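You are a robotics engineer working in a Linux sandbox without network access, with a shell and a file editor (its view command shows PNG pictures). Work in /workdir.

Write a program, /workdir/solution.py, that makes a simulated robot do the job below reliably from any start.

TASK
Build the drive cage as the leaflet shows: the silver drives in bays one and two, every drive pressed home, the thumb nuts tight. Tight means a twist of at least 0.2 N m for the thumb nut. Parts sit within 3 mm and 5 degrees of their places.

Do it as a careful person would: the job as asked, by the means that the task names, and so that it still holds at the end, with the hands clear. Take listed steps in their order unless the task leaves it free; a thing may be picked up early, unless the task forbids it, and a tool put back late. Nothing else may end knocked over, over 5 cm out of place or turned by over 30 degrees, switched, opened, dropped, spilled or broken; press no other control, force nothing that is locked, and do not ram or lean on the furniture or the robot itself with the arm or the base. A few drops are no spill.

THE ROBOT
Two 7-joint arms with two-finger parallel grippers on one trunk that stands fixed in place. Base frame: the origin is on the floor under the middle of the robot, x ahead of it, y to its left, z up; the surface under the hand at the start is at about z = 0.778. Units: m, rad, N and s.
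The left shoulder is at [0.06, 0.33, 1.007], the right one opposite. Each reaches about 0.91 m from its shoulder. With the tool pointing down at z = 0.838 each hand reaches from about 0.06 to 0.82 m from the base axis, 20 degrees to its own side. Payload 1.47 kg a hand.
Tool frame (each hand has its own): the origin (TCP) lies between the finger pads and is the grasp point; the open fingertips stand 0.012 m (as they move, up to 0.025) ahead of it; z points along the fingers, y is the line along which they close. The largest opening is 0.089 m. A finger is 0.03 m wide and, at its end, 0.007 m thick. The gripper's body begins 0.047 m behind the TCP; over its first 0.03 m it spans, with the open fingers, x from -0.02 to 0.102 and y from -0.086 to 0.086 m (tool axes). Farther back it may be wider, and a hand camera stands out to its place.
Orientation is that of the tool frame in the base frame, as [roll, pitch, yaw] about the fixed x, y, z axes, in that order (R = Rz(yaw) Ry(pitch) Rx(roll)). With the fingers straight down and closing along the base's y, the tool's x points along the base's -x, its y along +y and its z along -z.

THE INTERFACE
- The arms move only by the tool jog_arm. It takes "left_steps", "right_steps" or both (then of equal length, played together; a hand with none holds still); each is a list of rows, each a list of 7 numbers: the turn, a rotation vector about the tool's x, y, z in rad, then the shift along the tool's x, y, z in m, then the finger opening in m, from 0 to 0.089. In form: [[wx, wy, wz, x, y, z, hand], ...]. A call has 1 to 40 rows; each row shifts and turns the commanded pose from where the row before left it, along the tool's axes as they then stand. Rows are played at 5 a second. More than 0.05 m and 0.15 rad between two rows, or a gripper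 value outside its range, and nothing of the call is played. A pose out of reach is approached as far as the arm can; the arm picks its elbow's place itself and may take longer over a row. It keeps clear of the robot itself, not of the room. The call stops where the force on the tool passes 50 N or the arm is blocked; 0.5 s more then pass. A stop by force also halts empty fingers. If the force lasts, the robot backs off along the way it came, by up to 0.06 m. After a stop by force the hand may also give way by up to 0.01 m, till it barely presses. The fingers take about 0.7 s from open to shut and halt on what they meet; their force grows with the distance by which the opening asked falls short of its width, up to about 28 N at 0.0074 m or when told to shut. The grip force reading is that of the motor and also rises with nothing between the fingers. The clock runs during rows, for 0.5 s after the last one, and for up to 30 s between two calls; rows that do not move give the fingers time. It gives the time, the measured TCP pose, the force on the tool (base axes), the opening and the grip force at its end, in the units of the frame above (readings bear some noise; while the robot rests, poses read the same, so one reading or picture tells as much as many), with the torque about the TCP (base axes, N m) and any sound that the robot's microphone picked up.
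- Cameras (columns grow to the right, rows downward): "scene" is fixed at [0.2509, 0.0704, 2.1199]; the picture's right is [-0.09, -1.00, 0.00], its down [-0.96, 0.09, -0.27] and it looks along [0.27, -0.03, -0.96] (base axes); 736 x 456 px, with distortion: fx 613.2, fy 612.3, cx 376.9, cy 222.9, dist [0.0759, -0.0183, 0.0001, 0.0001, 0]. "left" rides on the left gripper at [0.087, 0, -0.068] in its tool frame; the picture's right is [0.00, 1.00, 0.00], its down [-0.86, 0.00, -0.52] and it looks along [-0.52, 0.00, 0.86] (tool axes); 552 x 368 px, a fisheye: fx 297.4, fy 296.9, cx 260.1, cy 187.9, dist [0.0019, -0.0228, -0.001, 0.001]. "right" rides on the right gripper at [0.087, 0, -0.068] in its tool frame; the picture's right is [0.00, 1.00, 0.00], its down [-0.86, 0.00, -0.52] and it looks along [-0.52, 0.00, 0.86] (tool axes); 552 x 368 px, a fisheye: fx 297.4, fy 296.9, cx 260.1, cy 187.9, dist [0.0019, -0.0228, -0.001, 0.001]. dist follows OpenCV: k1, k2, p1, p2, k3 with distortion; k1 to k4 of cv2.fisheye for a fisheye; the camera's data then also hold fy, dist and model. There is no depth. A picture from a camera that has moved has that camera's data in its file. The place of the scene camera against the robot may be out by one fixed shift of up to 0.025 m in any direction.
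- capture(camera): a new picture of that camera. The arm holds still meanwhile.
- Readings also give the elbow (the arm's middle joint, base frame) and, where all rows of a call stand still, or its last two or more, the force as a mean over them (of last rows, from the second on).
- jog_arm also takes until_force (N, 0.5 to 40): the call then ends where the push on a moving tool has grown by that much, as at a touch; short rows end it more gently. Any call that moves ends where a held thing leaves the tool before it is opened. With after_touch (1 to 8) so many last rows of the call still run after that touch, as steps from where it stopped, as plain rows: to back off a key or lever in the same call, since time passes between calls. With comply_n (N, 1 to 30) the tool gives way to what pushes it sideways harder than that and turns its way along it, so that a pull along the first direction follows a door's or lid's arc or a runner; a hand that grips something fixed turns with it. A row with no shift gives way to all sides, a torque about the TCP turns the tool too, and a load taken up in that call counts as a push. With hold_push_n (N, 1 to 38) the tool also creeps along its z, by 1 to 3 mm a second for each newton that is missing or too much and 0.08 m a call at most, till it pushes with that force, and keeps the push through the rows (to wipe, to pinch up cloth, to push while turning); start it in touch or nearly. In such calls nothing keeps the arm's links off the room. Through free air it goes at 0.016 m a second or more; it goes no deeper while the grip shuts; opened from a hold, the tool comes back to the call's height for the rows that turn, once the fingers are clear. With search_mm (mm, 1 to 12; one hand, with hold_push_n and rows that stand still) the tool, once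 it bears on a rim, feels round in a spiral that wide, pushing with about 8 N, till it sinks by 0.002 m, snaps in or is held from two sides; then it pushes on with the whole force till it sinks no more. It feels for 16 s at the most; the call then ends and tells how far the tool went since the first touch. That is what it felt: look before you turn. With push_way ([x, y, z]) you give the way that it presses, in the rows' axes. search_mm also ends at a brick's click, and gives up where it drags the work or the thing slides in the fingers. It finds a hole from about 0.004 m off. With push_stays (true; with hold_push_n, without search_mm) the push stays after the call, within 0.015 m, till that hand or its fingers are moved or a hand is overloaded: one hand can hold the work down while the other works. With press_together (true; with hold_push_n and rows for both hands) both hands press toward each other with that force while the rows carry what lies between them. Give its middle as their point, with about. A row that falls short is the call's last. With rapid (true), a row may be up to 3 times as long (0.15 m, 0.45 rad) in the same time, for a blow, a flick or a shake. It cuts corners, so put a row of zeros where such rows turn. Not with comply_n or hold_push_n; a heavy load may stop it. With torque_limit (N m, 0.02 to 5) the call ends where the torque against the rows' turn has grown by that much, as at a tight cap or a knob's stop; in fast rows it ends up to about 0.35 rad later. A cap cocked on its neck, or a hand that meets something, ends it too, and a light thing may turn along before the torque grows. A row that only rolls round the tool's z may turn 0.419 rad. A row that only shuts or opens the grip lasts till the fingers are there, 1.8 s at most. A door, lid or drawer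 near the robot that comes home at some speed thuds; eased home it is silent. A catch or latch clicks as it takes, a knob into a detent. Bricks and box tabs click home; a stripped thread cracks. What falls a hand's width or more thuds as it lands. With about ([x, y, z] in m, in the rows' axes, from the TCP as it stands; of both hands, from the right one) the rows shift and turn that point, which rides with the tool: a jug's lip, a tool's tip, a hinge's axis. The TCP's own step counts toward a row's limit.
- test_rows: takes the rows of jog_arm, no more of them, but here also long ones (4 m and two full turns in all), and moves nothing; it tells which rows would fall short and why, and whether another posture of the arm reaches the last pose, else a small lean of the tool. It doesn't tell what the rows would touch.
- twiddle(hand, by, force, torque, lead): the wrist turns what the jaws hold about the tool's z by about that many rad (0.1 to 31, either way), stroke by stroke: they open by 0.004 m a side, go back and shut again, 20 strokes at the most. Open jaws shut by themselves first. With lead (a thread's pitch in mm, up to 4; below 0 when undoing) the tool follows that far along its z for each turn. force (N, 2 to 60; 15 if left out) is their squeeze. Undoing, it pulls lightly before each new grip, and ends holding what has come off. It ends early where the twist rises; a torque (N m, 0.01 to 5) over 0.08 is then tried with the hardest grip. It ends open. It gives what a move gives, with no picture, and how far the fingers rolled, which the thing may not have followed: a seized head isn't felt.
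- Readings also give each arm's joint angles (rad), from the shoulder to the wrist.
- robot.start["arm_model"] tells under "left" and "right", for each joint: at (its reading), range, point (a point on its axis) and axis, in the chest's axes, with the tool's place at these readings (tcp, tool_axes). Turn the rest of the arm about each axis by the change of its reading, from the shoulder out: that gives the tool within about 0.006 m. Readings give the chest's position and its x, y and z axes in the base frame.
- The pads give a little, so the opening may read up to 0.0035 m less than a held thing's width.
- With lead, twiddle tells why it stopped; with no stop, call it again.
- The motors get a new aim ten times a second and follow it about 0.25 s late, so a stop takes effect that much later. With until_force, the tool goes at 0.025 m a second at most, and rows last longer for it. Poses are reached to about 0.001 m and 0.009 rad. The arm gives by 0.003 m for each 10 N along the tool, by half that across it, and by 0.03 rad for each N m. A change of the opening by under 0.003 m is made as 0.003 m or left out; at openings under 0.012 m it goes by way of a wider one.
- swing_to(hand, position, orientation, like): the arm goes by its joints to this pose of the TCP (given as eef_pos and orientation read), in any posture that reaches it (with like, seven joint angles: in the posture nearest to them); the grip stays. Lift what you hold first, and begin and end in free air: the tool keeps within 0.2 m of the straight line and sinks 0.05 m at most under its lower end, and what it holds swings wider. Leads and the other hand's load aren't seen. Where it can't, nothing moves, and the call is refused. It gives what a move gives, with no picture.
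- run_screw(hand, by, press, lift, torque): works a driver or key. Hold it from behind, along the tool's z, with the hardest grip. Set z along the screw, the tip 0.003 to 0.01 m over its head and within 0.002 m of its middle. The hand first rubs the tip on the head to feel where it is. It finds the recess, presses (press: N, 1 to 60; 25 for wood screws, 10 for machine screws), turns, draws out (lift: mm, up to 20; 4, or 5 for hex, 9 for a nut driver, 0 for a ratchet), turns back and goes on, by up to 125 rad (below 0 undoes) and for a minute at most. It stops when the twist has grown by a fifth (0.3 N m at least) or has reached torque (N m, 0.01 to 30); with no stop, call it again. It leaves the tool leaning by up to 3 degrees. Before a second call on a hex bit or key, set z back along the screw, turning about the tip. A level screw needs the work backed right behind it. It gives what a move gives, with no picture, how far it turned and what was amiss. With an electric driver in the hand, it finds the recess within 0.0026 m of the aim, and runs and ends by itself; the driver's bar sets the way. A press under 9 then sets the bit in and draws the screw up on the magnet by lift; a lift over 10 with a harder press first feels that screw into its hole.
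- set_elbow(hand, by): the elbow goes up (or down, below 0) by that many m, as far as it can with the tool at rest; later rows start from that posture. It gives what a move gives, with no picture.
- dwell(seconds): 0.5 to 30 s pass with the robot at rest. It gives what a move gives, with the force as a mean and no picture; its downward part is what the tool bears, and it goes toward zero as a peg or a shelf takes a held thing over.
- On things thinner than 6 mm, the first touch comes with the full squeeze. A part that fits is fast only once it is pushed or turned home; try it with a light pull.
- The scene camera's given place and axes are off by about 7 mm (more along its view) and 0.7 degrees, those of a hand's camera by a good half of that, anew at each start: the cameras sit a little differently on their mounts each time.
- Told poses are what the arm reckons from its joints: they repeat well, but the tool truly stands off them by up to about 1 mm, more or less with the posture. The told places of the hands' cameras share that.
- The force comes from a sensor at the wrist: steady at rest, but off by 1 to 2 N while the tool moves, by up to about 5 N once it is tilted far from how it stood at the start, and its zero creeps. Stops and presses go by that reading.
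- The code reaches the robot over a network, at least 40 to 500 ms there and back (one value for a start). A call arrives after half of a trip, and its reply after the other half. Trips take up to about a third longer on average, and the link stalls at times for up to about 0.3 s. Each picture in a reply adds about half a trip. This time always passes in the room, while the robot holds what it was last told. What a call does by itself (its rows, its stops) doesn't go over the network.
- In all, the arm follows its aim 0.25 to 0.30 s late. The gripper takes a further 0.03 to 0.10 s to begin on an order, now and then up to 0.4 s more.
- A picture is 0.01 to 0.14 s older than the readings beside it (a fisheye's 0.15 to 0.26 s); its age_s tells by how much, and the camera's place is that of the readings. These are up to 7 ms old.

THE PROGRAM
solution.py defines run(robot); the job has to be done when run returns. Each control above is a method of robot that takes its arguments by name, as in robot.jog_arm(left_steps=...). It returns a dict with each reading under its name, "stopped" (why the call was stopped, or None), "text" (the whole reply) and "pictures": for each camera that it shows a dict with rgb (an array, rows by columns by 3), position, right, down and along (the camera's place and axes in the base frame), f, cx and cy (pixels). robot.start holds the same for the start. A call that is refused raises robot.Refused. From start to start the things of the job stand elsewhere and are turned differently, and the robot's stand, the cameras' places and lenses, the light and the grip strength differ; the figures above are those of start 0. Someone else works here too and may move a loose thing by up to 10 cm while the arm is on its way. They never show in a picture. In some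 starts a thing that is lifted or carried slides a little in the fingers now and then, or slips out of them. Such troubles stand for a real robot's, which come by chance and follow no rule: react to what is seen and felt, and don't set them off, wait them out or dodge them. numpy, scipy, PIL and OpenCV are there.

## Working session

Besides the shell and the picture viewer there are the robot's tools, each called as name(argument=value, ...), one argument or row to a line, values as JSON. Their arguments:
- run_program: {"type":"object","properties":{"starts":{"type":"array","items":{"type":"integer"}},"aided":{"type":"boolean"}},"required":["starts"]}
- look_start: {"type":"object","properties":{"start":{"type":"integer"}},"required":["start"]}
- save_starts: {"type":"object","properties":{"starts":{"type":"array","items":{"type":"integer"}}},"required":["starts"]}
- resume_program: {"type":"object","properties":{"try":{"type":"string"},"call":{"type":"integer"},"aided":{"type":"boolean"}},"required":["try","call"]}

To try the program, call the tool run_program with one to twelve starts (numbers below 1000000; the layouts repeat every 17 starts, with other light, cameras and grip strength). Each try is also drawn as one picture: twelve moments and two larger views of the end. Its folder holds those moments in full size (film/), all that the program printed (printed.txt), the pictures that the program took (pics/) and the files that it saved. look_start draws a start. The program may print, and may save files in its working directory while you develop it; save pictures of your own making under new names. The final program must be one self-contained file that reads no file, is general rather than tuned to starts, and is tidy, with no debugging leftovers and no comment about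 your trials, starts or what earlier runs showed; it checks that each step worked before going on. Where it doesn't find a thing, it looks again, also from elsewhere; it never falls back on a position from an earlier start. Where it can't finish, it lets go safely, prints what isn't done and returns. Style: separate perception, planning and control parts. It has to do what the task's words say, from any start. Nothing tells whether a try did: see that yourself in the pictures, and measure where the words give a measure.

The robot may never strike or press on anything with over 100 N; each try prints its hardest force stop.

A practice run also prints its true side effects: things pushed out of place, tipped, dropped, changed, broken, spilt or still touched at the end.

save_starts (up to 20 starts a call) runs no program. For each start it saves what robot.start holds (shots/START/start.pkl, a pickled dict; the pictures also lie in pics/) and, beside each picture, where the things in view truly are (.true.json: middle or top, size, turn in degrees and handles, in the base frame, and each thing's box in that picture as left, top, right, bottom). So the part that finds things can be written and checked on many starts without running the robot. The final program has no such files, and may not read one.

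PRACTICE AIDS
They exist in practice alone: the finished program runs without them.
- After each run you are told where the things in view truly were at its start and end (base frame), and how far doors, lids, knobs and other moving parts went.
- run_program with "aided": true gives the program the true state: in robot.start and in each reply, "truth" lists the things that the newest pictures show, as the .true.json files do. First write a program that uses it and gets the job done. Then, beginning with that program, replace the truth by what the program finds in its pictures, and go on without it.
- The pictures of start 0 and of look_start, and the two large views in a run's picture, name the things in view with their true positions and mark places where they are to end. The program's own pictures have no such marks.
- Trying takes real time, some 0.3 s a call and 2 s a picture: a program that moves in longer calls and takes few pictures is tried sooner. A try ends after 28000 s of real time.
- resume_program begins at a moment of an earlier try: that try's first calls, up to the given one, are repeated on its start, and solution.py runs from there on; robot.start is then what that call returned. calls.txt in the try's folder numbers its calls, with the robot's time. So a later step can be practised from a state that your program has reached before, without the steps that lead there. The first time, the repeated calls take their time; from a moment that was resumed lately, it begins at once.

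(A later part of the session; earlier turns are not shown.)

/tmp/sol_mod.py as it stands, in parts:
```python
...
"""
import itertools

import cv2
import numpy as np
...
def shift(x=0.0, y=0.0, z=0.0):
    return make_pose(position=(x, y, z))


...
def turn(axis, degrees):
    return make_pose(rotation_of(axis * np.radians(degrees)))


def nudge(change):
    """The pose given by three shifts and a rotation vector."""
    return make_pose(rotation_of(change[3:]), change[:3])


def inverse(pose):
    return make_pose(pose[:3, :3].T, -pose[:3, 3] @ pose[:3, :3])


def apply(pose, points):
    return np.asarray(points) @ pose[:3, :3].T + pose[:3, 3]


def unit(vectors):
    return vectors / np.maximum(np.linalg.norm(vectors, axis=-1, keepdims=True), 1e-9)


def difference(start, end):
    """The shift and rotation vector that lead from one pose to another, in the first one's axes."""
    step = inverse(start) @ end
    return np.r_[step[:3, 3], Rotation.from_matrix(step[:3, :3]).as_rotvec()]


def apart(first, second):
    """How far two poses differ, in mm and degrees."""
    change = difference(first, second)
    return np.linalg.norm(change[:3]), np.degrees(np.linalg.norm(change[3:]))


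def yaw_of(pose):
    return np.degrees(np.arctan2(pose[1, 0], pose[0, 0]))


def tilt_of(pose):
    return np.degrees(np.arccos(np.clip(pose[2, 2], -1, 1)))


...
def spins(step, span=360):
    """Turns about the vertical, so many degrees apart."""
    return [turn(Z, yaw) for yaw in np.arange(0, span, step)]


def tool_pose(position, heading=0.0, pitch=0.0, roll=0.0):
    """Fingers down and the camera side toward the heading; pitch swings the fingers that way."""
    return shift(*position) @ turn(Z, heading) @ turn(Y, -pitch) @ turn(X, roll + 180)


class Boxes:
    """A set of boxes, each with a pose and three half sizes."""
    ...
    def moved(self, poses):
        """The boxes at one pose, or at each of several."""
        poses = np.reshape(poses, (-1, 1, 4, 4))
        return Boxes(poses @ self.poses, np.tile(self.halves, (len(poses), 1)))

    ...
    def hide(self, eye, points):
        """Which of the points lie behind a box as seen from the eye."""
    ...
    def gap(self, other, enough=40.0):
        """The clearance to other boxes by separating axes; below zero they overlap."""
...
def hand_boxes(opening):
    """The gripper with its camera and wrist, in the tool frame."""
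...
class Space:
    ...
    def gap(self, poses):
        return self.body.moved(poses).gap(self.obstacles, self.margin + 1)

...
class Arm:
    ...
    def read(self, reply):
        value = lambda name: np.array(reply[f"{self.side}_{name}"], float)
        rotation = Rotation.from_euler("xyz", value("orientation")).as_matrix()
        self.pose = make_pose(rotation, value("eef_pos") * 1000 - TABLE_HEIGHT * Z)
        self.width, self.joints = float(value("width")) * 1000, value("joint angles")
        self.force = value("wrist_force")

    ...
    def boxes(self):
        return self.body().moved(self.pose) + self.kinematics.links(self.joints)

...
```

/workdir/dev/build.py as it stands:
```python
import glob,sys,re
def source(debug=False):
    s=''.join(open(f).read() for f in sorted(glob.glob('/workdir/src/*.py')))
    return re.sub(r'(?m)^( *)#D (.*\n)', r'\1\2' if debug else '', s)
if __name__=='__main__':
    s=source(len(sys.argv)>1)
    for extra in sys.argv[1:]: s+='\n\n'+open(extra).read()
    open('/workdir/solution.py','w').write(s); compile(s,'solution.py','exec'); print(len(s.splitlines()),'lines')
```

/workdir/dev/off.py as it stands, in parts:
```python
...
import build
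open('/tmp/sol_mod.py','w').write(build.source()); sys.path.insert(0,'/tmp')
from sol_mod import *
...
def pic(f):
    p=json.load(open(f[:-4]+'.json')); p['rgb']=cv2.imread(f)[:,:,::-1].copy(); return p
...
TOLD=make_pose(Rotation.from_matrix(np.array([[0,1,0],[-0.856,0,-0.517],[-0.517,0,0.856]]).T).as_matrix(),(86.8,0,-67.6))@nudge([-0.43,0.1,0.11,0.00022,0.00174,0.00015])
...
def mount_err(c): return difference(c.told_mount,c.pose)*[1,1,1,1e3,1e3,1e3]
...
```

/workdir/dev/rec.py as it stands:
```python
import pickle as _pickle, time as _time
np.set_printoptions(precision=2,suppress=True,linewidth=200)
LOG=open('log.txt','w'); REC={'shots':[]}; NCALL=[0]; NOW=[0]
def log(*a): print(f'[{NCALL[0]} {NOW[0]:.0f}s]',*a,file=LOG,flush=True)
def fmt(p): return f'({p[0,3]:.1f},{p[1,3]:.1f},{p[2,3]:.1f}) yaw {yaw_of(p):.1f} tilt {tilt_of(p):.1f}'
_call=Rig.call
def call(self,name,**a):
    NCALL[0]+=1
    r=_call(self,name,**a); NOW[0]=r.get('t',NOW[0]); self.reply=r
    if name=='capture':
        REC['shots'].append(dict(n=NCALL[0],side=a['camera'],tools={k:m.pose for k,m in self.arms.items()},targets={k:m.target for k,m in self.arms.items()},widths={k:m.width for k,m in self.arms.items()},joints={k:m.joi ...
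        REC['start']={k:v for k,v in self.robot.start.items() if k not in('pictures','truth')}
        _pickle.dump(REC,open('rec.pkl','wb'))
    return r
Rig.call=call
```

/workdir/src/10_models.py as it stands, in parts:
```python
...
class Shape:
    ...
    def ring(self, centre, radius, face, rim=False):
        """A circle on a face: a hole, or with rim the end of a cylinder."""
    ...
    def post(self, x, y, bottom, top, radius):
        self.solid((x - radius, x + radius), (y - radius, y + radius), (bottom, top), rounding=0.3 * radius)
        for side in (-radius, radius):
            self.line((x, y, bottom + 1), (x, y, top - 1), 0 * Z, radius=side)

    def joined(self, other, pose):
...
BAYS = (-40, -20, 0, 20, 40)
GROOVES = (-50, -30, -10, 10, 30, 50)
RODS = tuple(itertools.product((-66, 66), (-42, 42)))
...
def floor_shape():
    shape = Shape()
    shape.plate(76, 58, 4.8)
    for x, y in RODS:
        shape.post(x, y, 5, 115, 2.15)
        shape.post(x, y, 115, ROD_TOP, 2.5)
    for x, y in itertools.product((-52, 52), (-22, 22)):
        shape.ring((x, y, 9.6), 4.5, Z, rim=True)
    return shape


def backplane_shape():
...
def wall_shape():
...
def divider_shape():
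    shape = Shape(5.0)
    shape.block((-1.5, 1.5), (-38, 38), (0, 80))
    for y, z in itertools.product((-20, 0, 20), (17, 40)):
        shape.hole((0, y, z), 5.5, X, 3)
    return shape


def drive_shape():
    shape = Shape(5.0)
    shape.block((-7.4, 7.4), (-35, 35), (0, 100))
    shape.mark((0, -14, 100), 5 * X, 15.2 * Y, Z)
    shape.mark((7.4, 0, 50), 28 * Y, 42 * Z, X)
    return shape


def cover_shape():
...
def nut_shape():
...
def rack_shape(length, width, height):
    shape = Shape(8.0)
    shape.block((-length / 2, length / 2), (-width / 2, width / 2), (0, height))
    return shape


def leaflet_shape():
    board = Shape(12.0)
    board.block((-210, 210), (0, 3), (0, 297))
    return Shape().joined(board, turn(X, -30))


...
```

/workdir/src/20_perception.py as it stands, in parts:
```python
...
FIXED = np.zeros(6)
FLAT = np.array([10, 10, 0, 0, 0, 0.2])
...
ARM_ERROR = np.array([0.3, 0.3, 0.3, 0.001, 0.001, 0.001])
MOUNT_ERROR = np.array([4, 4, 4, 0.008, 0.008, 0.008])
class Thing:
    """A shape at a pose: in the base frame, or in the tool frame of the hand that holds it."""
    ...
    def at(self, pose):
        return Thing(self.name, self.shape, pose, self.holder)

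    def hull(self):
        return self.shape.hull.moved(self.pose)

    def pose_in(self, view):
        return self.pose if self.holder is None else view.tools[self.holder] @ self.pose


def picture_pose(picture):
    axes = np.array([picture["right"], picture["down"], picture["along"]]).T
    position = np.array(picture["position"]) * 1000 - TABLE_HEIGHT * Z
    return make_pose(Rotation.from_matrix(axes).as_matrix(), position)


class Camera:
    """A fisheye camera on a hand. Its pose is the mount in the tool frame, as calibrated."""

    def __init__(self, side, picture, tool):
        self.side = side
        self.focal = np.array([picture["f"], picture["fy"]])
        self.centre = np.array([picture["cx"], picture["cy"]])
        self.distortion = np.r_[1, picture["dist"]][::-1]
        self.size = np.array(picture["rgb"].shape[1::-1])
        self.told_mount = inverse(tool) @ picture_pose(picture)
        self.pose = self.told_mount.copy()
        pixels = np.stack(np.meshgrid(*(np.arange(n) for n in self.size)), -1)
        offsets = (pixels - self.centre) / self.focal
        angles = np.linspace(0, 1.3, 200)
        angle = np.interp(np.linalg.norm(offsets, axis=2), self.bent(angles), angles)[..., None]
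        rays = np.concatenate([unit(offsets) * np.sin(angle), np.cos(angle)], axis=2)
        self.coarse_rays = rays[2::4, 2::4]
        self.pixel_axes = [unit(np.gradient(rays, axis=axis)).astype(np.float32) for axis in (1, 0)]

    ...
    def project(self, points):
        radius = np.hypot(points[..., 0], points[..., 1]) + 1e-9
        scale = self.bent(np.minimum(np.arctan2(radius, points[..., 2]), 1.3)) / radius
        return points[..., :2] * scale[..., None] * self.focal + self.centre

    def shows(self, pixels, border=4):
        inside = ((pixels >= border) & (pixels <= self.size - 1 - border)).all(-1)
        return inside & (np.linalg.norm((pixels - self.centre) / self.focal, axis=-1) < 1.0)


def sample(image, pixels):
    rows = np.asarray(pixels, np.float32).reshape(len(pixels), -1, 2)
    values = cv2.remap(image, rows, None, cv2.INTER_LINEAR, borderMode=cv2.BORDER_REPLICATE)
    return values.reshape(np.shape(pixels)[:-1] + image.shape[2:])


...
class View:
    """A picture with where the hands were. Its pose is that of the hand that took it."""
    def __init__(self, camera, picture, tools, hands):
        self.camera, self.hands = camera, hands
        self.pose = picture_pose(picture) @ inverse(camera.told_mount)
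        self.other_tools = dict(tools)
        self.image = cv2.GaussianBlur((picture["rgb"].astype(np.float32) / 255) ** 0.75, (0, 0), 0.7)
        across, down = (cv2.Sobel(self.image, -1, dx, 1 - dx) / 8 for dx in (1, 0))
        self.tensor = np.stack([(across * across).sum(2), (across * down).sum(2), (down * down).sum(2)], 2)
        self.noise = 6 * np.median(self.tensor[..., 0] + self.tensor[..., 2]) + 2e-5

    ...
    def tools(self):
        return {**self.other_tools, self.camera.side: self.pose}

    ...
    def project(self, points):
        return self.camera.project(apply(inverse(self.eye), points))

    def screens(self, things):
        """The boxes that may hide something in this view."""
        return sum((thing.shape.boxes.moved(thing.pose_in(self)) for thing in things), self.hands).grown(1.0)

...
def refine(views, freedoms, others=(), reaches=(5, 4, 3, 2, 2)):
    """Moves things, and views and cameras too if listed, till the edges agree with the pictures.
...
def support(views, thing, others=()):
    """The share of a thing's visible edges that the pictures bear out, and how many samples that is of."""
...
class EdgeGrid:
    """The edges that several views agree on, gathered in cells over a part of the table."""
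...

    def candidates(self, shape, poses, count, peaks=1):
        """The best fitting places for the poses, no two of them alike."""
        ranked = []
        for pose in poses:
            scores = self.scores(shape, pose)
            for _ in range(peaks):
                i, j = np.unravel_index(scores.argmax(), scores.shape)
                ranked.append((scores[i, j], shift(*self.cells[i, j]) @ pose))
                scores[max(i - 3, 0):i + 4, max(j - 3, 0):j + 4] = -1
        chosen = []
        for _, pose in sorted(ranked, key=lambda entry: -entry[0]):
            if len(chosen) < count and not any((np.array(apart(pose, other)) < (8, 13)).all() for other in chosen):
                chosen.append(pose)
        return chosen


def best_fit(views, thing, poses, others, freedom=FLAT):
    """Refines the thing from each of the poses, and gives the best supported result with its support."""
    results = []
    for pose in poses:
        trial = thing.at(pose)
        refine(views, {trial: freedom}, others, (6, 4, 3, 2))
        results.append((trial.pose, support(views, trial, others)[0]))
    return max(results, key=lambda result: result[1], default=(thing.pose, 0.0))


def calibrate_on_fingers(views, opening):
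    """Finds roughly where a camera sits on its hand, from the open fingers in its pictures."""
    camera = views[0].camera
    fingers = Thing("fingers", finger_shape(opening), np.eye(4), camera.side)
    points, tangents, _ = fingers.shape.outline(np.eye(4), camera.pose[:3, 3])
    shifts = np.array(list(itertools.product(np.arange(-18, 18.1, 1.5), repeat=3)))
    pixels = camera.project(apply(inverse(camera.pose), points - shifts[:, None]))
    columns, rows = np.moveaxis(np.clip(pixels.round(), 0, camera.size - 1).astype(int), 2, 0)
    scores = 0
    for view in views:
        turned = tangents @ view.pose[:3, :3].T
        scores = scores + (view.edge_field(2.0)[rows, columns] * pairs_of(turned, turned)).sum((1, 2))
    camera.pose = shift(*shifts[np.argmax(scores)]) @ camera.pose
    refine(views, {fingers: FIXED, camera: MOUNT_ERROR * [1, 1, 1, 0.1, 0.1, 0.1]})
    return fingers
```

```bash
cd /workdir; cat >> dev/off.py <<'E'
def load(run):
    R=pickle.load(open(run+'/rec.pkl','rb')); fs=[f for f in sorted(glob.glob(run+'/pics/*_[lr]*.png'),key=lambda f:int(f.split('/')[-1].split('_')[0])) if '/000_' not in f]
    for s,f in zip(R['shots'],fs): s['file']=f
    return R
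def shot_view(C,s):
    k=s['side']; p=pic(s['file'])
    if k not in C: C[k]=Camera(k,p,picture_pose(p)@inverse(s['told'][k] if s.get('told') and s['told'][k] is not None else TOLD))
    v=View(C[k],p,s['tools'],sum((hand_boxes(s['widths'][j]).moved(s['tools'][j]) for j in s['tools']),Boxes())); v.file=s['file']; v.n=s['n']; return v
def true_pose(t): return shift(t['centre'][0]*1e3,t['centre'][1]*1e3,(t['centre'][2]-t['size'][2]/2)*1e3-778)@turn(Z,t['yaw'])
E
cat > /tmp/t.py <<'E'
import sys; sys.path.insert(0,'dev')
from off import *
for run in sorted(glob.glob('runs/02[45]_*')):
    R=load(run); out=[]
    for k in ('left','right'):
        D=np.array([difference(TOLD,inverse(s['tools'][k])@picture_pose(s['picture']))*[1,1,1,1e3,1e3,1e3] for s in R['shots'] if s['side']==k])
        out+=[D.mean(0),D.std(0)[:3]]
    N={tuple(round(c*1e3) for c in t['centre'][:2]) for s in R['shots'] for t in s['truth'] if 'nut' in t['name']}
    print(run[9:],*out,N)
E
python3 /tmp/t.py
```

```text
start1 [-0.18  0.27 -0.01 -1.01 -1.38 -0.54] [0.19 0.36 0.28] [ 0.17 -0.02  0.09 -1.21 -1.42 -0.85] [0.19 0.2  0.18] set()
start11 [ 0.09  0.93  0.03 -0.76 -2.16 -0.51] [0.5  0.3  0.17] [ 0.21  0.32  0.12 -0.75 -2.08 -0.34] [0.21 0.16 0.18] set()
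start13 [ 1.3   0.14 -0.25 -1.21 -1.47  2.62] [0.38 0.47 0.24] [ 0.77  0.28  0.36 -1.07 -1.65  2.61] [0.24 0.24 0.23] set()
start14 [ 0.99 -0.18 -0.25 -0.87 -1.67  0.73] [0.39 0.21 0.27] [ 0.78  0.06  0.17 -1.28 -1.48  0.85] [0.18 0.24 0.16] set()
start3 [ 0.91  0.6  -0.02 -0.97 -1.49 -0.44] [0.32 0.31 0.24] [ 0.48  0.33  0.17 -1.03 -1.07 -0.32] [0.21 0.28 0.11] set()
start5 [-0.38 -0.14 -0.27 -0.21 -1.45 -0.73] [0.35 0.32 0.25] [ 0.18 -0.21  0.15 -0.13 -1.82 -0.08] [0.27 0.17 0.14] set()
start6 [-0.3  -0.23 -0.19 -0.54 -2.35  0.36] [0.34 0.4  0.21] [ 0.23 -0.23  0.17 -0.39 -2.13 -0.22] [0.31 0.26 0.15] set()
start8 [ 0.74 -0.58 -0.35 -0.05 -3.66 -0.08] [0.52 0.31 0.23] [ 0.73 -0.09  0.2  -0.52 -3.61 -0.27] [0.23 0.19 0.18] set()
```

```bash
cd /workdir; cat > /tmp/t.py <<'E'
import sys; sys.path.insert(0,'dev')
from off import *
from scipy.optimize import least_squares
for run in sorted(glob.glob('runs/02[45]_*'))[:5]:
    R=load(run); S=R['shots']
    def res(x,base=1):
        return np.concatenate([difference(picture_pose(s['picture']),nudge(base*x[:6]*[1,1,1,1e-3,1e-3,1e-3])@s['tools'][s['side']]@TOLD@nudge(x[6:12]*[1,1,1,1e-3,1e-3,1e-3] if s['side']=='left' else x[12:]*[1,1,1,1e-3,1e-3,1e-3]))*[1,1,1,1e3,1e3,1e3] for s in S])
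    r=least_squares(res,np.zeros(18)); r0=least_squares(res,np.zeros(18),args=(0,))
    print(run[9:],r.x[:6],r.fun.reshape(-1,6).std(0),r0.fun.reshape(-1,6).std(0), R['start']['chest position'],np.array(R['start']['chest axes'])[0])
R=load('runs/025_start13')
for s in R['shots'][:8]:
    k=s['side']; P=picture_pose(s['picture'])@inverse(TOLD); print(k,difference(s['targets'][k],s['tools'][k])*[1,1,1,1e3,1e3,1e3],difference(s['targets'][k],P)*[1,1,1,1e3,1e3,1e3])
print(s['picture'])
E
python3 /tmp/t.py
```

```text
start1 [-0.23 -0.13  0.47 -0.65  0.8   0.83] [0.09 0.25 0.23 0.56 0.44 0.59] [0.19 0.29 0.24 0.73 0.57 0.63] [-0.0, 0.0, 1.007] [ 1. -0.  0.]
start11 [-0.91  0.46  0.55  0.34  0.84 -0.02] [0.23 0.17 0.12 0.53 0.63 0.59] [0.38 0.24 0.18 0.63 0.72 0.62] [-0.0001, 0.0001, 1.007] [ 1. -0.  0.]
start13 [-0.37 -0.25  0.44 -0.94  0.76 -1.57] [0.24 0.31 0.23 0.58 0.47 0.54] [0.32 0.37 0.23 0.79 0.88 0.54] [0.0, -0.0, 1.0072] [ 1. -0.  0.]
start14 [ 0.09 -0.57  0.28 -1.13  0.89 -0.46] [0.18 0.2  0.17 0.49 0.37 0.6 ] [0.3  0.23 0.22 0.72 0.7  0.7 ] [-0.0001, -0.0, 1.007] [1. 0. 0.]
start3 [-0.81 -0.8   0.52 -0.73  0.95  0.44] [0.14 0.25 0.16 0.59 0.54 0.4 ] [0.27 0.29 0.19 0.77 0.66 0.51] [0.0, -0.0001, 1.007] [ 1. -0.  0.]
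left [ 0.2   0.   -0.5  -0.41  0.   -3.  ] [ 0.2   1.09 -0.4  -0.11 -0.69  0.53]
right [-0.1   0.3  -0.1   0.41  2.    2.  ] [-0.7   0.67  0.04  0.94  0.9   4.62]
left [ 0.18 -0.23  0.67 -1.18 -0.44 -1.96] [ 0.09  0.97 -0.22 -0.93 -0.63  1.04]
left [-0.08 -0.43  0.42 -0.3   1.2  -0.39] [-0.46  0.71 -0.19 -0.06 -1.16  3.83]
left [ 0.23 -0.33  0.01  2.43 -3.33 -1.81] [ 0.12  1.12 -0.22  2.2  -4.24  0.32]
left [ 0.15  0.16  0.43  0.12  0.25 -3.34] [ 0.01  1.67  0.1  -0.94 -2.4  -1.43]
left [-0.16  0.57  0.38 -0.74  4.67 -1.81] [-0.01  1.61  0.06 -1.42  3.9   1.05]
left [-0.65  0.54  0.49 -1.02  3.47 -3.22] [-1.65  0.97 -0.21  0.31  1.46  0.31]
{'position': array([0.56, 0.11, 1.08]), 'right': array([ 0.94, -0.34,  0.  ]), 'down': array([-0.32, -0.88,  0.36]), 'along': array([-0.12, -0.34, -0.93]), 'f': 297.4, 'cx': 260.1, 'cy': 187.9, 'fy': 296.9, 'dist': array([ 0.  , -0.02, -0.  ,  0.  ]), 'model': 'fisheye', 'age_s': 0.222}
```

```bash
cd /workdir; python3 - <<'E'
p='src/10_models.py'; s=open(p).read()
s=s.replace('''        shape.ring((x, y, 9.6), 4.5, Z, rim=True)
''','''        shape.ring((x, y, 9.6), 4.5, Z, rim=True)
    for x in (-52, 52):
        shape.post(x, 22, 10, 16, 1.5)
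''')
s+='''

HALF_TURN = turn(Z, 180)


class Grip:
    """Where the tool sits on a part, and how thick the part is between the fingers."""

    def __init__(self, pose, width):
        self.pose, self.width, self.opening = pose, width, min(width + 12, 89)


class Kind:
    """A sort of part: its shape, the turns that leave it the same, and how it is held and fitted.

    Heights are those of its underside over the table: at entry it first meets the cage, and
    once down to engaged it is guided. It is pressed home at a point on its top, with a force in N.
    """

    def __init__(self, shape, symmetries, grip, entry=0, engaged=0, press=None, force=0):
        self.shape, self.symmetries, self.grip = shape, symmetries, grip
        self.entry, self.engaged, self.press, self.force = entry, engaged, press, force


DRIVE = Kind(drive_shape(), spins(360), Grip(tool_pose((0, 0, 105), 90), 14.8), 116, 90, (0, 0, 100), 30)
KINDS = {
    "floor": Kind(floor_shape(), spins(360), None),
    "backplane": Kind(backplane_shape(), spins(360), Grip(tool_pose((0, -8, 29), 90), 3.2), 16, 14, (0, -2, 10), 18),
    "wall": Kind(wall_shape(), spins(360), Grip(tool_pose((0, 2.7, 100)), 7.2), 130, 112, (0, 1.4, 110), 8),
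    "divider": Kind(divider_shape(), spins(180), Grip(tool_pose((0, 0, 84), 90), 2.9), 116, 88, (0, 0, 80), 5),
    "silver drive": DRIVE,
    "black drive": DRIVE,
    "cover": Kind(cover_shape(), spins(180), Grip(tool_pose((0, 0, 31)), 11.5), 130, 125, (0, 0, 27.3), 10),
    "nut": Kind(nut_shape(), spins(30), Grip(tool_pose((0, 0, 27)), 25), 130, 127),
}

# The leaflet's steps: each part with its place in the frame of the cage's floor.
LEAFLET = [
    ("backplane", shift(z=10)),
    ("wall", shift(0, 42, 6) @ HALF_TURN),
    ("wall", shift(0, -42, 6)),
    *[("divider", shift(x, 0, 20)) for x in GROOVES],
    *[("silver drive", shift(x, 0, 15)) for x in BAYS[:2]],
    *[("black drive", shift(x, 0, 15)) for x in BAYS[2:]],
    ("cover", shift(z=116)),
    *[("nut", shift(x, y, 119)) for x, y in RODS],
]

# The racks: their sizes, and what stands in their slots.
RACKS = {
    "wall rack": ((166, 88, 24), "wall", [shift(0, -26, 4), shift(0, 26, 4) @ HALF_TURN]),
    "divider rack": ((212, 94, 24), "divider", [shift(36 * slot - 90, 0, 4) for slot in range(6)]),
    "drive rack": ((226, 92, 29), "black drive", [shift(46 * slot - 92, 0, 4) for slot in range(5)]),
}
'''
open(p,'w').write(s)
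p='src/20_perception.py'; s=open(p).read()
s=s.replace('''    """A fisheye camera on a hand. Its pose is the mount in the tool frame, as calibrated."""''','''    """A fisheye camera on a hand. Its pose is the mount in the tool frame: as told, till it is calibrated."""''')
s=s.replace('''        self.told_mount = inverse(tool) @ picture_pose(picture)
        self.pose = self.told_mount.copy()
''','''        self.pose = inverse(tool) @ picture_pose(picture)
''')
s=s.replace('''        self.pose = picture_pose(picture) @ inverse(camera.told_mount)
        self.other_tools = dict(tools)
''','''        self.pose, self.other_tools = tools[camera.side], dict(tools)
''')
open(p,'w').write(s)
p='dev/rec.py'; s=open(p).read()
s=s.replace(",told={k:m.camera and m.camera.told_mount for k,m in self.arms.items()}","")
open(p,'w').write(s)
p='dev/off.py'; s=open(p).read()
s=s.replace("picture_pose(p)@inverse(s['told'][k] if s.get('told') and s['told'][k] is not None else TOLD))","s['tools'][k]); C[k].told_mount=C[k].pose")
s=s.replace("build.source())","build.source(True)+'\\nlog=print\\nfmt=lambda p:f\"({p[0,3]:.1f},{p[1,3]:.1f},{p[2,3]:.1f}) yaw {yaw_of(p):.1f} tilt {tilt_of(p):.1f}\"')")
open(p,'w').write(s)
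E
cat > src/30_finding.py <<'E'


# ----------------------------------------------------------------------------
# Perception: finding the things on the table
# ----------------------------------------------------------------------------

TABLE_AREA = (200, -640), (920, 560)


def face_values(views, thing, points, normal, others, image_of):
    """What the pictures hold at some points of a thing's face, wherever they are seen squarely."""
    values = []
    for view in views:
        pose, eye = thing.pose_in(view), view.eye[:3, 3]
        spots = apply(pose, points)
        pixels = view.project(spots)
        seen = view.camera.shows(pixels) & (unit(eye - spots) @ pose[:3, :3] @ normal > 0.6)
        seen &= ~view.screens(others).hide(eye, spots)
        values.extend(sample(image_of(view), pixels)[seen])
    return np.array(values)


def brightness(views, drive, others):
    """How light a drive's top is, beside its label."""
    points = [(x, y, 100) for x in (-2, 2) for y in (12, 18, 24)]
    values = face_values(views, drive, points, Z, others, lambda view: view.image / np.median(view.image))
    return np.median(values) if len(values) else 0.0


def lettering(views, floor, others):
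    """How much print there is where the floor has its bay numbers, over that between them."""
    amounts = []
    for offset in (0, 10):
        points = [(x + offset + dx, y, 4.8) for x in BAYS for dx in (-1.5, 0, 1.5) for y in (-54, -52.5, -51)]
        values = face_values(views, floor, points, Z, others, lambda view: view.tensor[..., 0] + view.tensor[..., 2])
        amounts.append(np.sqrt(values).mean() if len(values) else 1.0)
    return amounts[0] / amounts[1]


def filled_rack(name):
    size, part, slots = RACKS[name]
    shape = rack_shape(*size)
    for slot in slots:
        shape = shape.joined(KINDS[part].shape, slot)
    return shape


def detect(grid, name, shape, poses, others, peaks=1):
    """The best supported place for a thing that stands in one of these ways, and its support."""
    thing = Thing(name, shape, np.eye(4))
    thing.pose, score = best_fit(grid.views, thing, grid.candidates(shape, poses, 5, peaks), others)
    return thing, score
E
cat > /tmp/t.py <<'E'
import sys; sys.path.insert(0,'dev')
from off import *
def go(run,usepic):
    R=load(run); C={}; V=[shot_view(C,s) for s in R['shots']]
    if usepic:
        for v,s in zip(V,R['shots']): v.pose=picture_pose(s['picture'])@inverse(TOLD)
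        for c in C.values(): c.pose=c.told_mount=TOLD
    P0=[v.pose for v in V]
    t=time.time(); F=[calibrate_on_fingers([v for v in V if v.camera is C[k]],60) for k in C]
    grid=EdgeGrid(V,*TABLE_AREA); T=[]; sc=[]
    for name,shape,poses in [*[(n,filled_rack(n),spins(5,180)) for n in RACKS],('floor',floor_shape(),spins(4,180)),('cover',cover_shape(),spins(4,180)),('backplane',backplane_shape(),[shift(z=10)@s for s in spins(5)]),('leaflet',leaflet_shape(),[turn(Z,a) for a in range(-120,-59,2)])]:
        th,s=detect(grid,name,shape,poses,T); T.append(th); sc.append(s)
    t1=time.time()-t
    refine(V,{**{x:FLAT for x in T[:6]},**{f:FIXED for f in F},**{c:MOUNT_ERROR for c in C.values()},**{v:ARM_ERROR for v in V}},T[6:],(5,4,3,2,2,2))
    D=np.array([difference(p,v.pose) for p,v in zip(P0,V)])*[1,1,1,1e3,1e3,1e3]
    print(run[9:],'t %.1f %.1f'%(t1,time.time()-t),np.array(sc),np.array([support(V,x,[o for o in T if o is not x])[0] for x in T]),'dev',D.std(0))
    TR={x['name']:true_pose(x) for s in R['shots'] for x in s['truth']}
    print('    ',*[difference(TR[n],T[i].pose)[[0,1]] for n,i in (('cage floor',3),('cage cover',4),('backplane',5))],*[mount_err(c) for c in C.values()],fmt(T[6].pose))
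    return V,T,C,F
if __name__=='__main__':
  for run in sorted(glob.glob('runs/02[45]_*')):
    if run[-1] in '15': go(run,1)
    V,T,C,F=go(run,0); pickle.dump(([v.pose for v in V],{t.name:t.pose for t in T},{k:c.pose for k,c in C.items()}),open(run+'/fit.pkl','wb'))
E
python3 /tmp/t.py
```

```text
start1 t 15.9 16.7 [0.41 0.5  0.46 0.57 0.65 0.58 0.56] [0.55 0.58 0.54 0.73 0.81 0.67 0.42] dev [0.26 0.28 0.21 0.72 0.69 0.46]
     [-0.34 -0.03] [-0.17 -0.61] [ 0.19 -0.52] [-2.75 -4.    5.94  3.17 -2.41 -3.49] [-1.83  2.57 -5.26 -0.04 -1.53  6.51] (769.0,64.0,0.0) yaw -94.5 tilt 0.0
start1 t 16.3 17.0 [0.41 0.44 0.43 0.58 0.65 0.58 0.59] [0.55 0.58 0.54 0.73 0.81 0.67 0.49] dev [0.28 0.25 0.17 0.82 0.78 0.31]
     [-0.22  0.25] [-0.19 -0.48] [ 0.47 -0.28] [-2.29 -4.35  6.08  1.9  -2.7  -3.17] [-2.04  2.53 -5.22  0.11 -1.68  7.1 ] (770.1,63.0,-0.0) yaw -94.3 tilt 0.0
start11 t 15.8 16.6 [0.44 0.42 0.4  0.59 0.7  0.46 0.54] [0.54 0.6  0.56 0.74 0.82 0.67 0.52] dev [0.31 0.28 0.23 0.74 0.86 0.47]
     [ 1.25 -0.43] [-0.51  1.35] [-1.09 -0.4 ] [-0.93  3.27  4.59  5.31 -1.67  2.25] [ 0.19 -1.79  1.12 -2.11 -6.78 -0.94] (757.7,-128.0,0.0) yaw -94.8 tilt 0.0
start11 t 15.6 16.3 [0.44 0.42 0.39 0.59 0.69 0.72 0.54] [0.54 0.6  0.56 0.75 0.82 0.8  0.52] dev [0.29 0.3  0.2  0.77 0.81 0.53]
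     [ 0.48 -0.35] [-0.03  1.03] [-301.87 -105.89] [-0.69  2.32  4.42  6.04 -1.54  3.93] [ 0.24 -2.38  0.79 -2.31 -7.23  0.67] (758.2,-128.2,0.0) yaw -94.8 tilt 0.0
start13 t 15.5 16.2 [0.42 0.44 0.4  0.57 0.66 0.48 0.52] [0.53 0.61 0.56 0.68 0.78 0.64 0.49] dev [0.27 0.29 0.22 0.67 1.02 0.35]
     [-0.52  0.82] [-0.89  1.13] [-0.91 -0.45] [ 0.34  3.44 -2.79  6.56 -2.28 -0.1 ] [-3.15  2.59 -8.1   3.75  0.19 -6.56] (723.6,-70.7,0.0) yaw -89.5 tilt 0.0
start14 t 15.3 16.0 [0.37 0.49 0.45 0.56 0.52 0.62 0.56] [0.6  0.61 0.56 0.74 0.82 0.72 0.48] dev [0.29 0.33 0.18 0.73 0.6  0.62]
     [ 0.11 -0.6 ] [-0.38 -0.77] [-259.46 -227.42] [-0.11 -0.08  1.33 -7.19 -3.07  5.34] [ 5.81 -3.28 -0.79 -0.71 -0.67 -7.17] (781.5,125.9,0.0) yaw -91.3 tilt 0.0
start3 t 14.5 15.1 [0.41 0.55 0.5  0.57 0.55 0.47 0.5 ] [0.52 0.65 0.57 0.73 0.79 0.67 0.41] dev [0.28 0.28 0.32 1.05 0.72 0.8 ]
     [ 0.22 -0.05] [-0.78 -0.81] [-183.96 -144.45] [-4.    3.3  -1.04 -3.7  -0.28 -1.14] [ 2.1  -0.63 -1.83  5.42  4.17 -0.46] (806.7,20.6,-0.0) yaw -90.5 tilt 0.0
start5 t 14.6 15.3 [0.5  0.5  0.48 0.65 0.67 0.59 0.49] [0.61 0.64 0.6  0.76 0.85 0.68 0.53] dev [0.32 0.28 0.25 0.62 0.56 0.44]
     [-0.29 -1.01] [-0.88  0.91] [-0.84  0.3 ] [ 2.87  3.11 -0.35 -1.84 -4.01 -3.65] [-3.09 -4.57 10.7  -2.54 -1.61 -4.45] (789.5,31.5,0.0) yaw -87.3 tilt 0.0
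start5 t 15.8 16.5 [0.5  0.51 0.45 0.65 0.69 0.58 0.5 ] [0.61 0.64 0.6  0.76 0.86 0.68 0.54] dev [0.28 0.25 0.2  0.82 0.55 0.56]
     [-0.1  -0.56] [-0.47  0.64] [-0.29  0.01] [ 3.56  3.08 -0.   -2.17 -4.19 -3.15] [-3.05 -4.1  10.86 -2.99 -0.38 -4.26] (789.1,30.6,0.0) yaw -87.5 tilt 0.0
start6 t 17.1 17.9 [0.33 0.44 0.43 0.44 0.42 0.47 0.5 ] [0.57 0.64 0.62 0.78 0.84 0.74 0.54] dev [0.26 0.2  0.19 0.56 0.82 0.46]
     [0.61 0.44] [0.65 1.09] [-0.19 -0.2 ] [-1.77  0.09 -0.3   8.47 -2.97  0.27] [-0.28 -1.52  8.29 -6.46 10.98 -5.17] (737.7,149.9,0.0) yaw -96.4 tilt 0.0
start8 t 17.1 17.9 [0.43 0.52 0.5  0.6  0.62 0.79 0.6 ] [0.55 0.63 0.57 0.73 0.81 0.61 0.5 ] dev [0.29 0.27 0.15 0.69 0.73 0.58]
     [-0.21  0.46] [0.54 0.8 ] [-284.94 -194.49] [ 2.33 -0.53  3.51  3.26 -0.1   5.18] [-0.37 -1.86  4.61  2.82  2.71  2.9 ] (746.9,109.5,0.0) yaw -83.7 tilt 0.0
```

```bash
cd /workdir; python3 - <<'E'
p='src/20_perception.py'; s=open(p).read()
old=s[s.index("def best_fit("):s.index("def calibrate_on_fingers")]
s=s.replace(old,'''def best_fit(views, thing, poses, others, freedom=FLAT):
    """Refines the thing from each of the poses, and gives the best supported result with its support."""
    results = []
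    for pose in poses:
        trial = thing.at(pose)
        refine(views, {trial: freedom}, others, (6, 4, 3, 2))
        results.append((trial.pose, support(views, trial, others)[0]))
    return max(results, key=lambda result: result[1], default=(thing.pose, 0.0))


''')
open(p,'w').write(s)
p='src/30_finding.py'; s=open(p).read()
s=s[:s.index("def detect(")]
s+='''def hull_of(things):
    return sum((thing.hull() for thing in things if thing.holder is None), Boxes())


def detect(grid, thing, poses, others, peaks=1, tries=5, freedom=FLAT):
    """Puts the thing at the best supported free place where it stands in one of these ways. Gives that support."""
    taken = hull_of(others)
    free = (pose for pose in grid.candidates(thing.shape, poses, peaks) if thing.shape.boxes.moved(pose).gap(taken) > -5)
    thing.pose, score = best_fit(grid.views, thing, itertools.islice(free, tries), others, freedom)
    return score


class Survey:
    """Finds everything on the table in pictures from many sides, and calibrates the cameras on it."""

    LARGE = [*RACKS, "floor", "cover"]
    ALL = [*LARGE, "backplane", "leaflet"] + 4 * ["nut"]

    def __init__(self, views, opening):
        self.views, self.things = views, []
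        cameras = {view.camera for view in views}
        self.fingers = [calibrate_on_fingers([view for view in views if view.camera is camera], opening) for camera in cameras]
        self.search(self.LARGE, 0.28)
        refine(views, {**{thing: FLAT for thing in self.things}, **{fingers: FIXED for fingers in self.fingers},
                       **{camera: MOUNT_ERROR for camera in cameras}, **{view: ARM_ERROR for view in views}},
               reaches=(5, 4, 3, 2, 2, 2))
        self.things = [thing for thing in self.things if support(views, thing, besides(self.things, thing))[0] > 0.4]
        self.search(self.ALL, 0.38)

    def missing(self, names=ALL):
        return list((Counter(names) - Counter(thing.name for thing in self.things)).elements())

    def search(self, names, needed):
        grid = EdgeGrid(self.views, *TABLE_AREA, known=self.things)
        for name in self.missing(names):
            if name in RACKS:
                shape, poses = filled_rack(name), spins(5, 180)
            elif name == "leaflet":
                shape, poses = leaflet_shape(), [turn(Z, yaw) for yaw in range(-130, -49, 2)]
            else:
                shape = KINDS[name].shape
                poses = {"nut": spins(360), "backplane": [shift(z=10) @ spin for spin in spins(5)]}.get(name, spins(4, 180))
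            thing = Thing(name, shape, np.eye(4))
            score = detect(grid, thing, poses, self.things, peaks=30 if name == "nut" else 2)
            #D log('survey',name,fmt(thing.pose),'%.2f'%score)
            if score > needed:
                self.things.append(thing)

    def itemised(self):
        """The things one by one, each the right way round, with the drives told apart."""
        things = []
        for thing in self.things:
            if thing.name in RACKS:
                size, name, slots = RACKS[thing.name]
                things += [Thing(name, KINDS[name].shape, thing.pose @ slot) for slot in slots]
                thing = Thing(thing.name, rack_shape(*size), thing.pose)
            things.append(thing)
        for thing in things:
            others = besides(things, thing)
            ways = [thing.at(thing.pose), thing.at(thing.pose @ HALF_TURN)]
            if thing.name == "floor":
                #D log('floor',[(lettering(self.views, way, others),support(self.views,way,others)[0]) for way in ways])
                thing.pose = max(ways, key=lambda way: lettering(self.views, way, others)).pose
            elif thing.name in ("backplane", "wall", "black drive"):
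                #D log(thing.name,[(fmt(p),round(s,2)) for way in ways for p,s in [best_fit(self.views, thing, [way.pose], others)]])
                thing.pose = best_fit(self.views, thing, [way.pose for way in ways], others)[0]
        drives = [thing for thing in things if thing.name == "black drive"]
        #D log('drives',[round(brightness(self.views, drive, besides(things, drive)),2) for drive in drives])
        for drive in sorted(drives, key=lambda drive: brightness(self.views, drive, besides(things, drive)))[3:]:
            drive.name = "silver drive"
        return things
'''
s=s.replace('''def face_values(''','''def besides(things, *left_out):
    return [thing for thing in things if thing not in left_out]


def face_values(''')
open(p,'w').write(s)
p='src/20_perception.py'; s=open(p).read()
old=s[s.index("    def candidates("):s.index("def best_fit(")]
s=s.replace(old,'''    def candidates(self, shape, poses, peaks):
        """Places for the poses, the best fitting first and no two of them alike."""
        ranked, given = [], []
        for pose in poses:
            scores = self.scores(shape, pose)
            for _ in range(peaks):
                i, j = np.unravel_index(scores.argmax(), scores.shape)
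                ranked.append((scores[i, j], shift(*self.cells[i, j]) @ pose))
                scores[max(i - 3, 0):i + 4, max(j - 3, 0):j + 4] = -1
        for _, pose in sorted(ranked, key=lambda entry: -entry[0]):
            if not any((np.array(apart(pose, other)) < (8, 13)).all() for other in given):
                given.append(pose)
                yield pose


''')
open(p,'w').write(s)
p='src/00_geometry.py'; s=open(p).read()
s=s.replace("import itertools\n","import itertools\nfrom collections import Counter\n")
open(p,'w').write(s)
E
cat > /tmp/t.py <<'E'
import sys; sys.path.insert(0,'dev')
from off import *
import sol_mod
for run in sorted(glob.glob('runs/02[45]_*'))[int(sys.argv[1])::2]:
    L=[]; sol_mod.log=lambda *a: L.append(a)
    R=load(run); C={}; V=[shot_view(C,s) for s in R['shots']]; t=time.time()
    S=Survey(V,60); S.search(S.ALL+['nut'],2); T=S.itemised()
    print(run,'%.0f s'%(time.time()-t),S.missing())
    print('  ',*[(a[1][:6]+' '+(a[2].split(' yaw')[0] if a[1] in('nut','backplane') else '')+' '+a[3]) for a in L if a[0]=='survey'][5:],sep='; ')
    print('  ',*[f'{a[0][:5]} '+' '.join('%s:%.2f'%(x[0].split()[2] if a[0]!='floor' else '%.2f'%x[0],x[1]) for x in a[1]) for a in L if a[0] not in('survey','drives')],np.array(L[-1][1]),sep='; ')
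    TR={x['name']:true_pose(x) for s in R['shots'] for x in s['truth']}; N={t.name:t.pose for t in T}
    print('  ',*[np.array(apart(TR[a],N[b])) for a,b in (('cage floor','floor'),('backplane','backplane'))])
    pickle.dump(([v.pose for v in V],[(t.name,t.pose) for t in T],{k:c.pose for k,c in C.items()}),open(run+'/fit.pkl','wb'))
E
python3 /tmp/t.py 0 > /tmp/o0 2>&1 & python3 /tmp/t.py 1 > /tmp/o1 2>&1; wait; cat /tmp/o0 /tmp/o1
```

```text
runs/024_start1 127 s []
  ; backpl (656.7,12.6,10.0) 0.67; leafle  0.53; nut (553.2,-422.7,0.0) 0.72; nut (561.9,77.1,-0.0) 0.68; nut (475.9,-121.1,0.0) 0.67; nut (458.6,-471.0,0.0) 0.64; nut (801.2,-611.4,-0.0) 0.15
  ; wall 89.9:0.62 -90.1:0.46; wall -89.9:0.51 90.1:0.37; black 90.0:0.45 -90.0:0.66; black 90.0:0.59 -89.9:0.67; black 89.8:0.44 -89.9:0.63; black 90.1:0.44 -89.7:0.61; black 90.0:0.54 -90.0:0.69; floor 1.00:0.73 2.71:0.74; backp -91.1:0.67 88.9:0.52; [0.66 1.69 0.72 0.55 1.39]
   [0.34 0.24] [0.54 0.07]
runs/025_start13 108 s []
  ; backpl (656.7,14.0,10.0) 0.63; leafle  0.49; nut (409.1,-320.5,0.0) 0.76; nut (559.3,25.2,-0.0) 0.69; nut (480.5,-187.0,0.0) 0.68; nut (511.4,-238.0,0.0) 0.67; nut (219.6,-627.8,0.0) 0.17
  ; wall 89.9:0.58 -90.1:0.44; wall -89.9:0.48 90.2:0.35; black 90.1:0.45 -89.9:0.68; black 90.0:0.60 -90.0:0.66; black 90.2:0.47 -89.7:0.67; black 90.2:0.46 -89.9:0.66; black 90.2:0.55 -89.8:0.72; floor 1.14:0.68 2.26:0.68; backp -100.1:0.63 79.8:0.50; [0.67 1.83 0.81 0.6  1.41]
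   [0.97 0.09] [1.03 0.15]
runs/025_start3 85 s []
  ; backpl (755.0,-40.3,10.0) 0.64; leafle  0.52; nut (530.1,-260.1,-0.0) 0.71; nut (535.7,-167.1,0.0) 0.70; nut (582.7,-252.9,-0.0) 0.69; nut (424.1,-268.7,0.0) 0.68; nut (272.9,296.9,-0.0) 0.17
  ; wall 90.1:0.47 -90.0:0.34; wall -90.0:0.58 90.1:0.35; black 90.0:0.49 -90.1:0.71; black 90.2:0.59 -89.8:0.64; black 90.1:0.53 -90.0:0.76; black 90.1:0.52 -90.0:0.76; black 90.1:0.63 -89.9:0.73; floor 3.39:0.73 0.89:0.73; backp -90.0:0.64 90.0:0.52; [0.82 1.94 0.82 0.77 1.92]
   [0.23 0.19] [0.29 0.03]
runs/025_start6 115 s []
  ; backpl (654.8,60.2,10.0) 0.73; leafle  0.59; nut (310.5,-328.8,0.0) 0.75; nut (429.2,-269.9,-0.0) 0.73; nut (522.3,-238.7,0.0) 0.72; nut (233.9,-88.5,0.0) 0.70; nut (843.8,-581.4,-0.0) 0.20
  ; wall 90.0:0.61 -90.0:0.42; wall -89.9:0.55 90.1:0.35; black 89.5:0.57 -90.2:0.75; black 89.9:0.59 -90.1:0.72; black 90.0:0.48 -89.9:0.69; black 89.7:0.48 -90.1:0.71; black 90.0:0.66 -90.1:0.75; floor 4.14:0.78 0.95:0.77; backp -89.9:0.73 90.1:0.57; [0.77 1.3  0.59 0.57 1.67]
   [0.76 0.27] [0.3  0.15]
runs/025_start11 127 s []
  ; backpl (656.1,-27.4,10.0) 0.65; leafle  0.53; nut (394.5,-170.5,0.0) 0.71; nut (504.9,-365.9,-0.0) 0.71; nut (589.9,-406.5,0.0) 0.69; nut (524.3,-468.7,-0.0) 0.61; nut (383.2,509.2,-0.0) 0.13
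  ; wall 89.9:0.59 -90.1:0.43; wall -90.0:0.47 90.1:0.34; black 90.0:0.43 -90.0:0.66; black 90.0:0.54 -89.9:0.64; black 89.5:0.55 -90.3:0.72; black 90.1:0.49 -90.0:0.67; black 90.0:0.54 -90.0:0.69; floor 3.95:0.75 0.92:0.74; backp -74.3:0.66 105.7:0.53; [0.69 1.67 0.79 0.8  1.44]
   [0.59 0.29] [0.63 0.27]
runs/025_start14 108 s []
  ; backpl (700.7,0.4,10.0) 0.68; leafle  0.60; nut (430.4,-388.2,0.0) 0.72; nut (535.3,-315.3,-0.0) 0.69; nut (766.6,-325.1,-0.0) 0.68; nut (701.9,-310.9,0.0) 0.64; nut (693.6,-611.8,-0.0) 0.14
  ; wall 89.9:0.57 -90.0:0.39; wall -90.0:0.63 90.0:0.44; black 90.4:0.51 -90.0:0.71; black 90.2:0.54 -89.7:0.64; black 90.2:0.47 -89.8:0.70; black 89.6:0.45 -90.2:0.67; black 90.1:0.53 -90.0:0.66; floor 6.70:0.74 0.96:0.73; backp -99.9:0.68 80.0:0.56; [0.77 1.79 0.65 0.72 1.64]
   [0.61 0.39] [0.76 0.11]
runs/025_start5 79 s []
  ; backpl (712.0,97.3,10.0) 0.67; leafle  0.50; nut (662.6,-271.1,-0.0) 0.76; nut (411.8,-230.4,0.0) 0.74; nut (571.8,-233.1,0.0) 0.70; nut (587.3,96.2,0.0) 0.69; nut (284.0,-527.9,0.0) 0.19
  ; wall 90.0:0.62 -90.1:0.43; wall -90.0:0.62 90.1:0.37; black 89.8:0.55 -90.1:0.79; black 89.8:0.57 -90.2:0.71; black 89.7:0.41 -90.1:0.68; black 90.1:0.47 -90.1:0.74; black 89.8:0.61 -90.2:0.69; floor 5.16:0.76 1.09:0.76; backp -95.1:0.67 84.9:0.53; [0.67 1.72 0.67 0.87 1.98]
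   [0.57 0.18] [0.3  0.06]
runs/025_start8 121 s []
  ; backpl (654.4,2.9,10.0) 0.68; leafle  0.55; nut (558.8,-301.0,-0.0) 0.74; nut (453.7,-379.6,0.0) 0.72; nut (479.3,-143.1,0.0) 0.72; nut (583.5,-449.2,0.0) 0.67; nut (755.4,-627.3,-0.0) 0.18
  ; wall 89.9:0.59 -90.1:0.43; wall -89.9:0.51 90.3:0.36; black 89.9:0.48 -90.1:0.69; black 89.8:0.61 -90.1:0.69; black 90.1:0.48 -89.9:0.68; black 90.1:0.48 -89.9:0.67; black 89.8:0.57 -90.2:0.74; floor 1.23:0.73 3.58:0.74; backp -92.3:0.68 87.6:0.54; [0.7  1.97 0.47 0.65 1.4 ]
   [0.51 0.15] [0.62 0.34]
```

```bash
cd /workdir; cat > /tmp/t.py <<'E'
import sys; sys.path.insert(0,'dev')
from off import *
import sol_mod,cProfile,pstats
sol_mod.log=lambda *a:0
R=load('runs/024_start1'); C={}; V=[shot_view(C,s) for s in R['shots']]
pr=cProfile.Profile(); pr.enable(); t=time.time(); c=time.process_time()
S=Survey(V,60); T=S.itemised(); pr.disable(); print(time.time()-t,time.process_time()-c)
pstats.Stats(pr).sort_stats('tottime').print_stats(7)
E
python3 /tmp/t.py | grep -v "^$" | cut -c1-150; OMP_NUM_THREADS=1 OPENBLAS_NUM_THREADS=1 python3 /tmp/t.py | head -1
```

```text
28.067448616027832 43.468681141000005
         10078339 function calls (10078287 primitive calls) in 28.067 seconds
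   Ordered by: internal time
   List reduced from 292 to 7 due to restriction <7>
   ncalls  tottime  percall  cumtime  percall filename:lineno(function)
   124200    6.948    0.000    6.948    0.000 {method 'reduce' of 'numpy.ufunc' objects}
    12684    3.186    0.000    3.681    0.000 /tmp/sol_mod.py:478(project)
    40702    2.592    0.000   11.584    0.000 /tmp/sol_mod.py:659(layer)
      315    2.549    0.008   14.400    0.046 /tmp/sol_mod.py:673(scores)
     6840    1.686    0.000    4.947    0.001 /tmp/sol_mod.py:483(shows)
     5454    1.014    0.000    4.855    0.001 /tmp/sol_mod.py:131(hide)
    43312    1.000    0.000    1.007    0.000 /tmp/sol_mod.py:52(apply)
31.53573727607727 31.528191396
```

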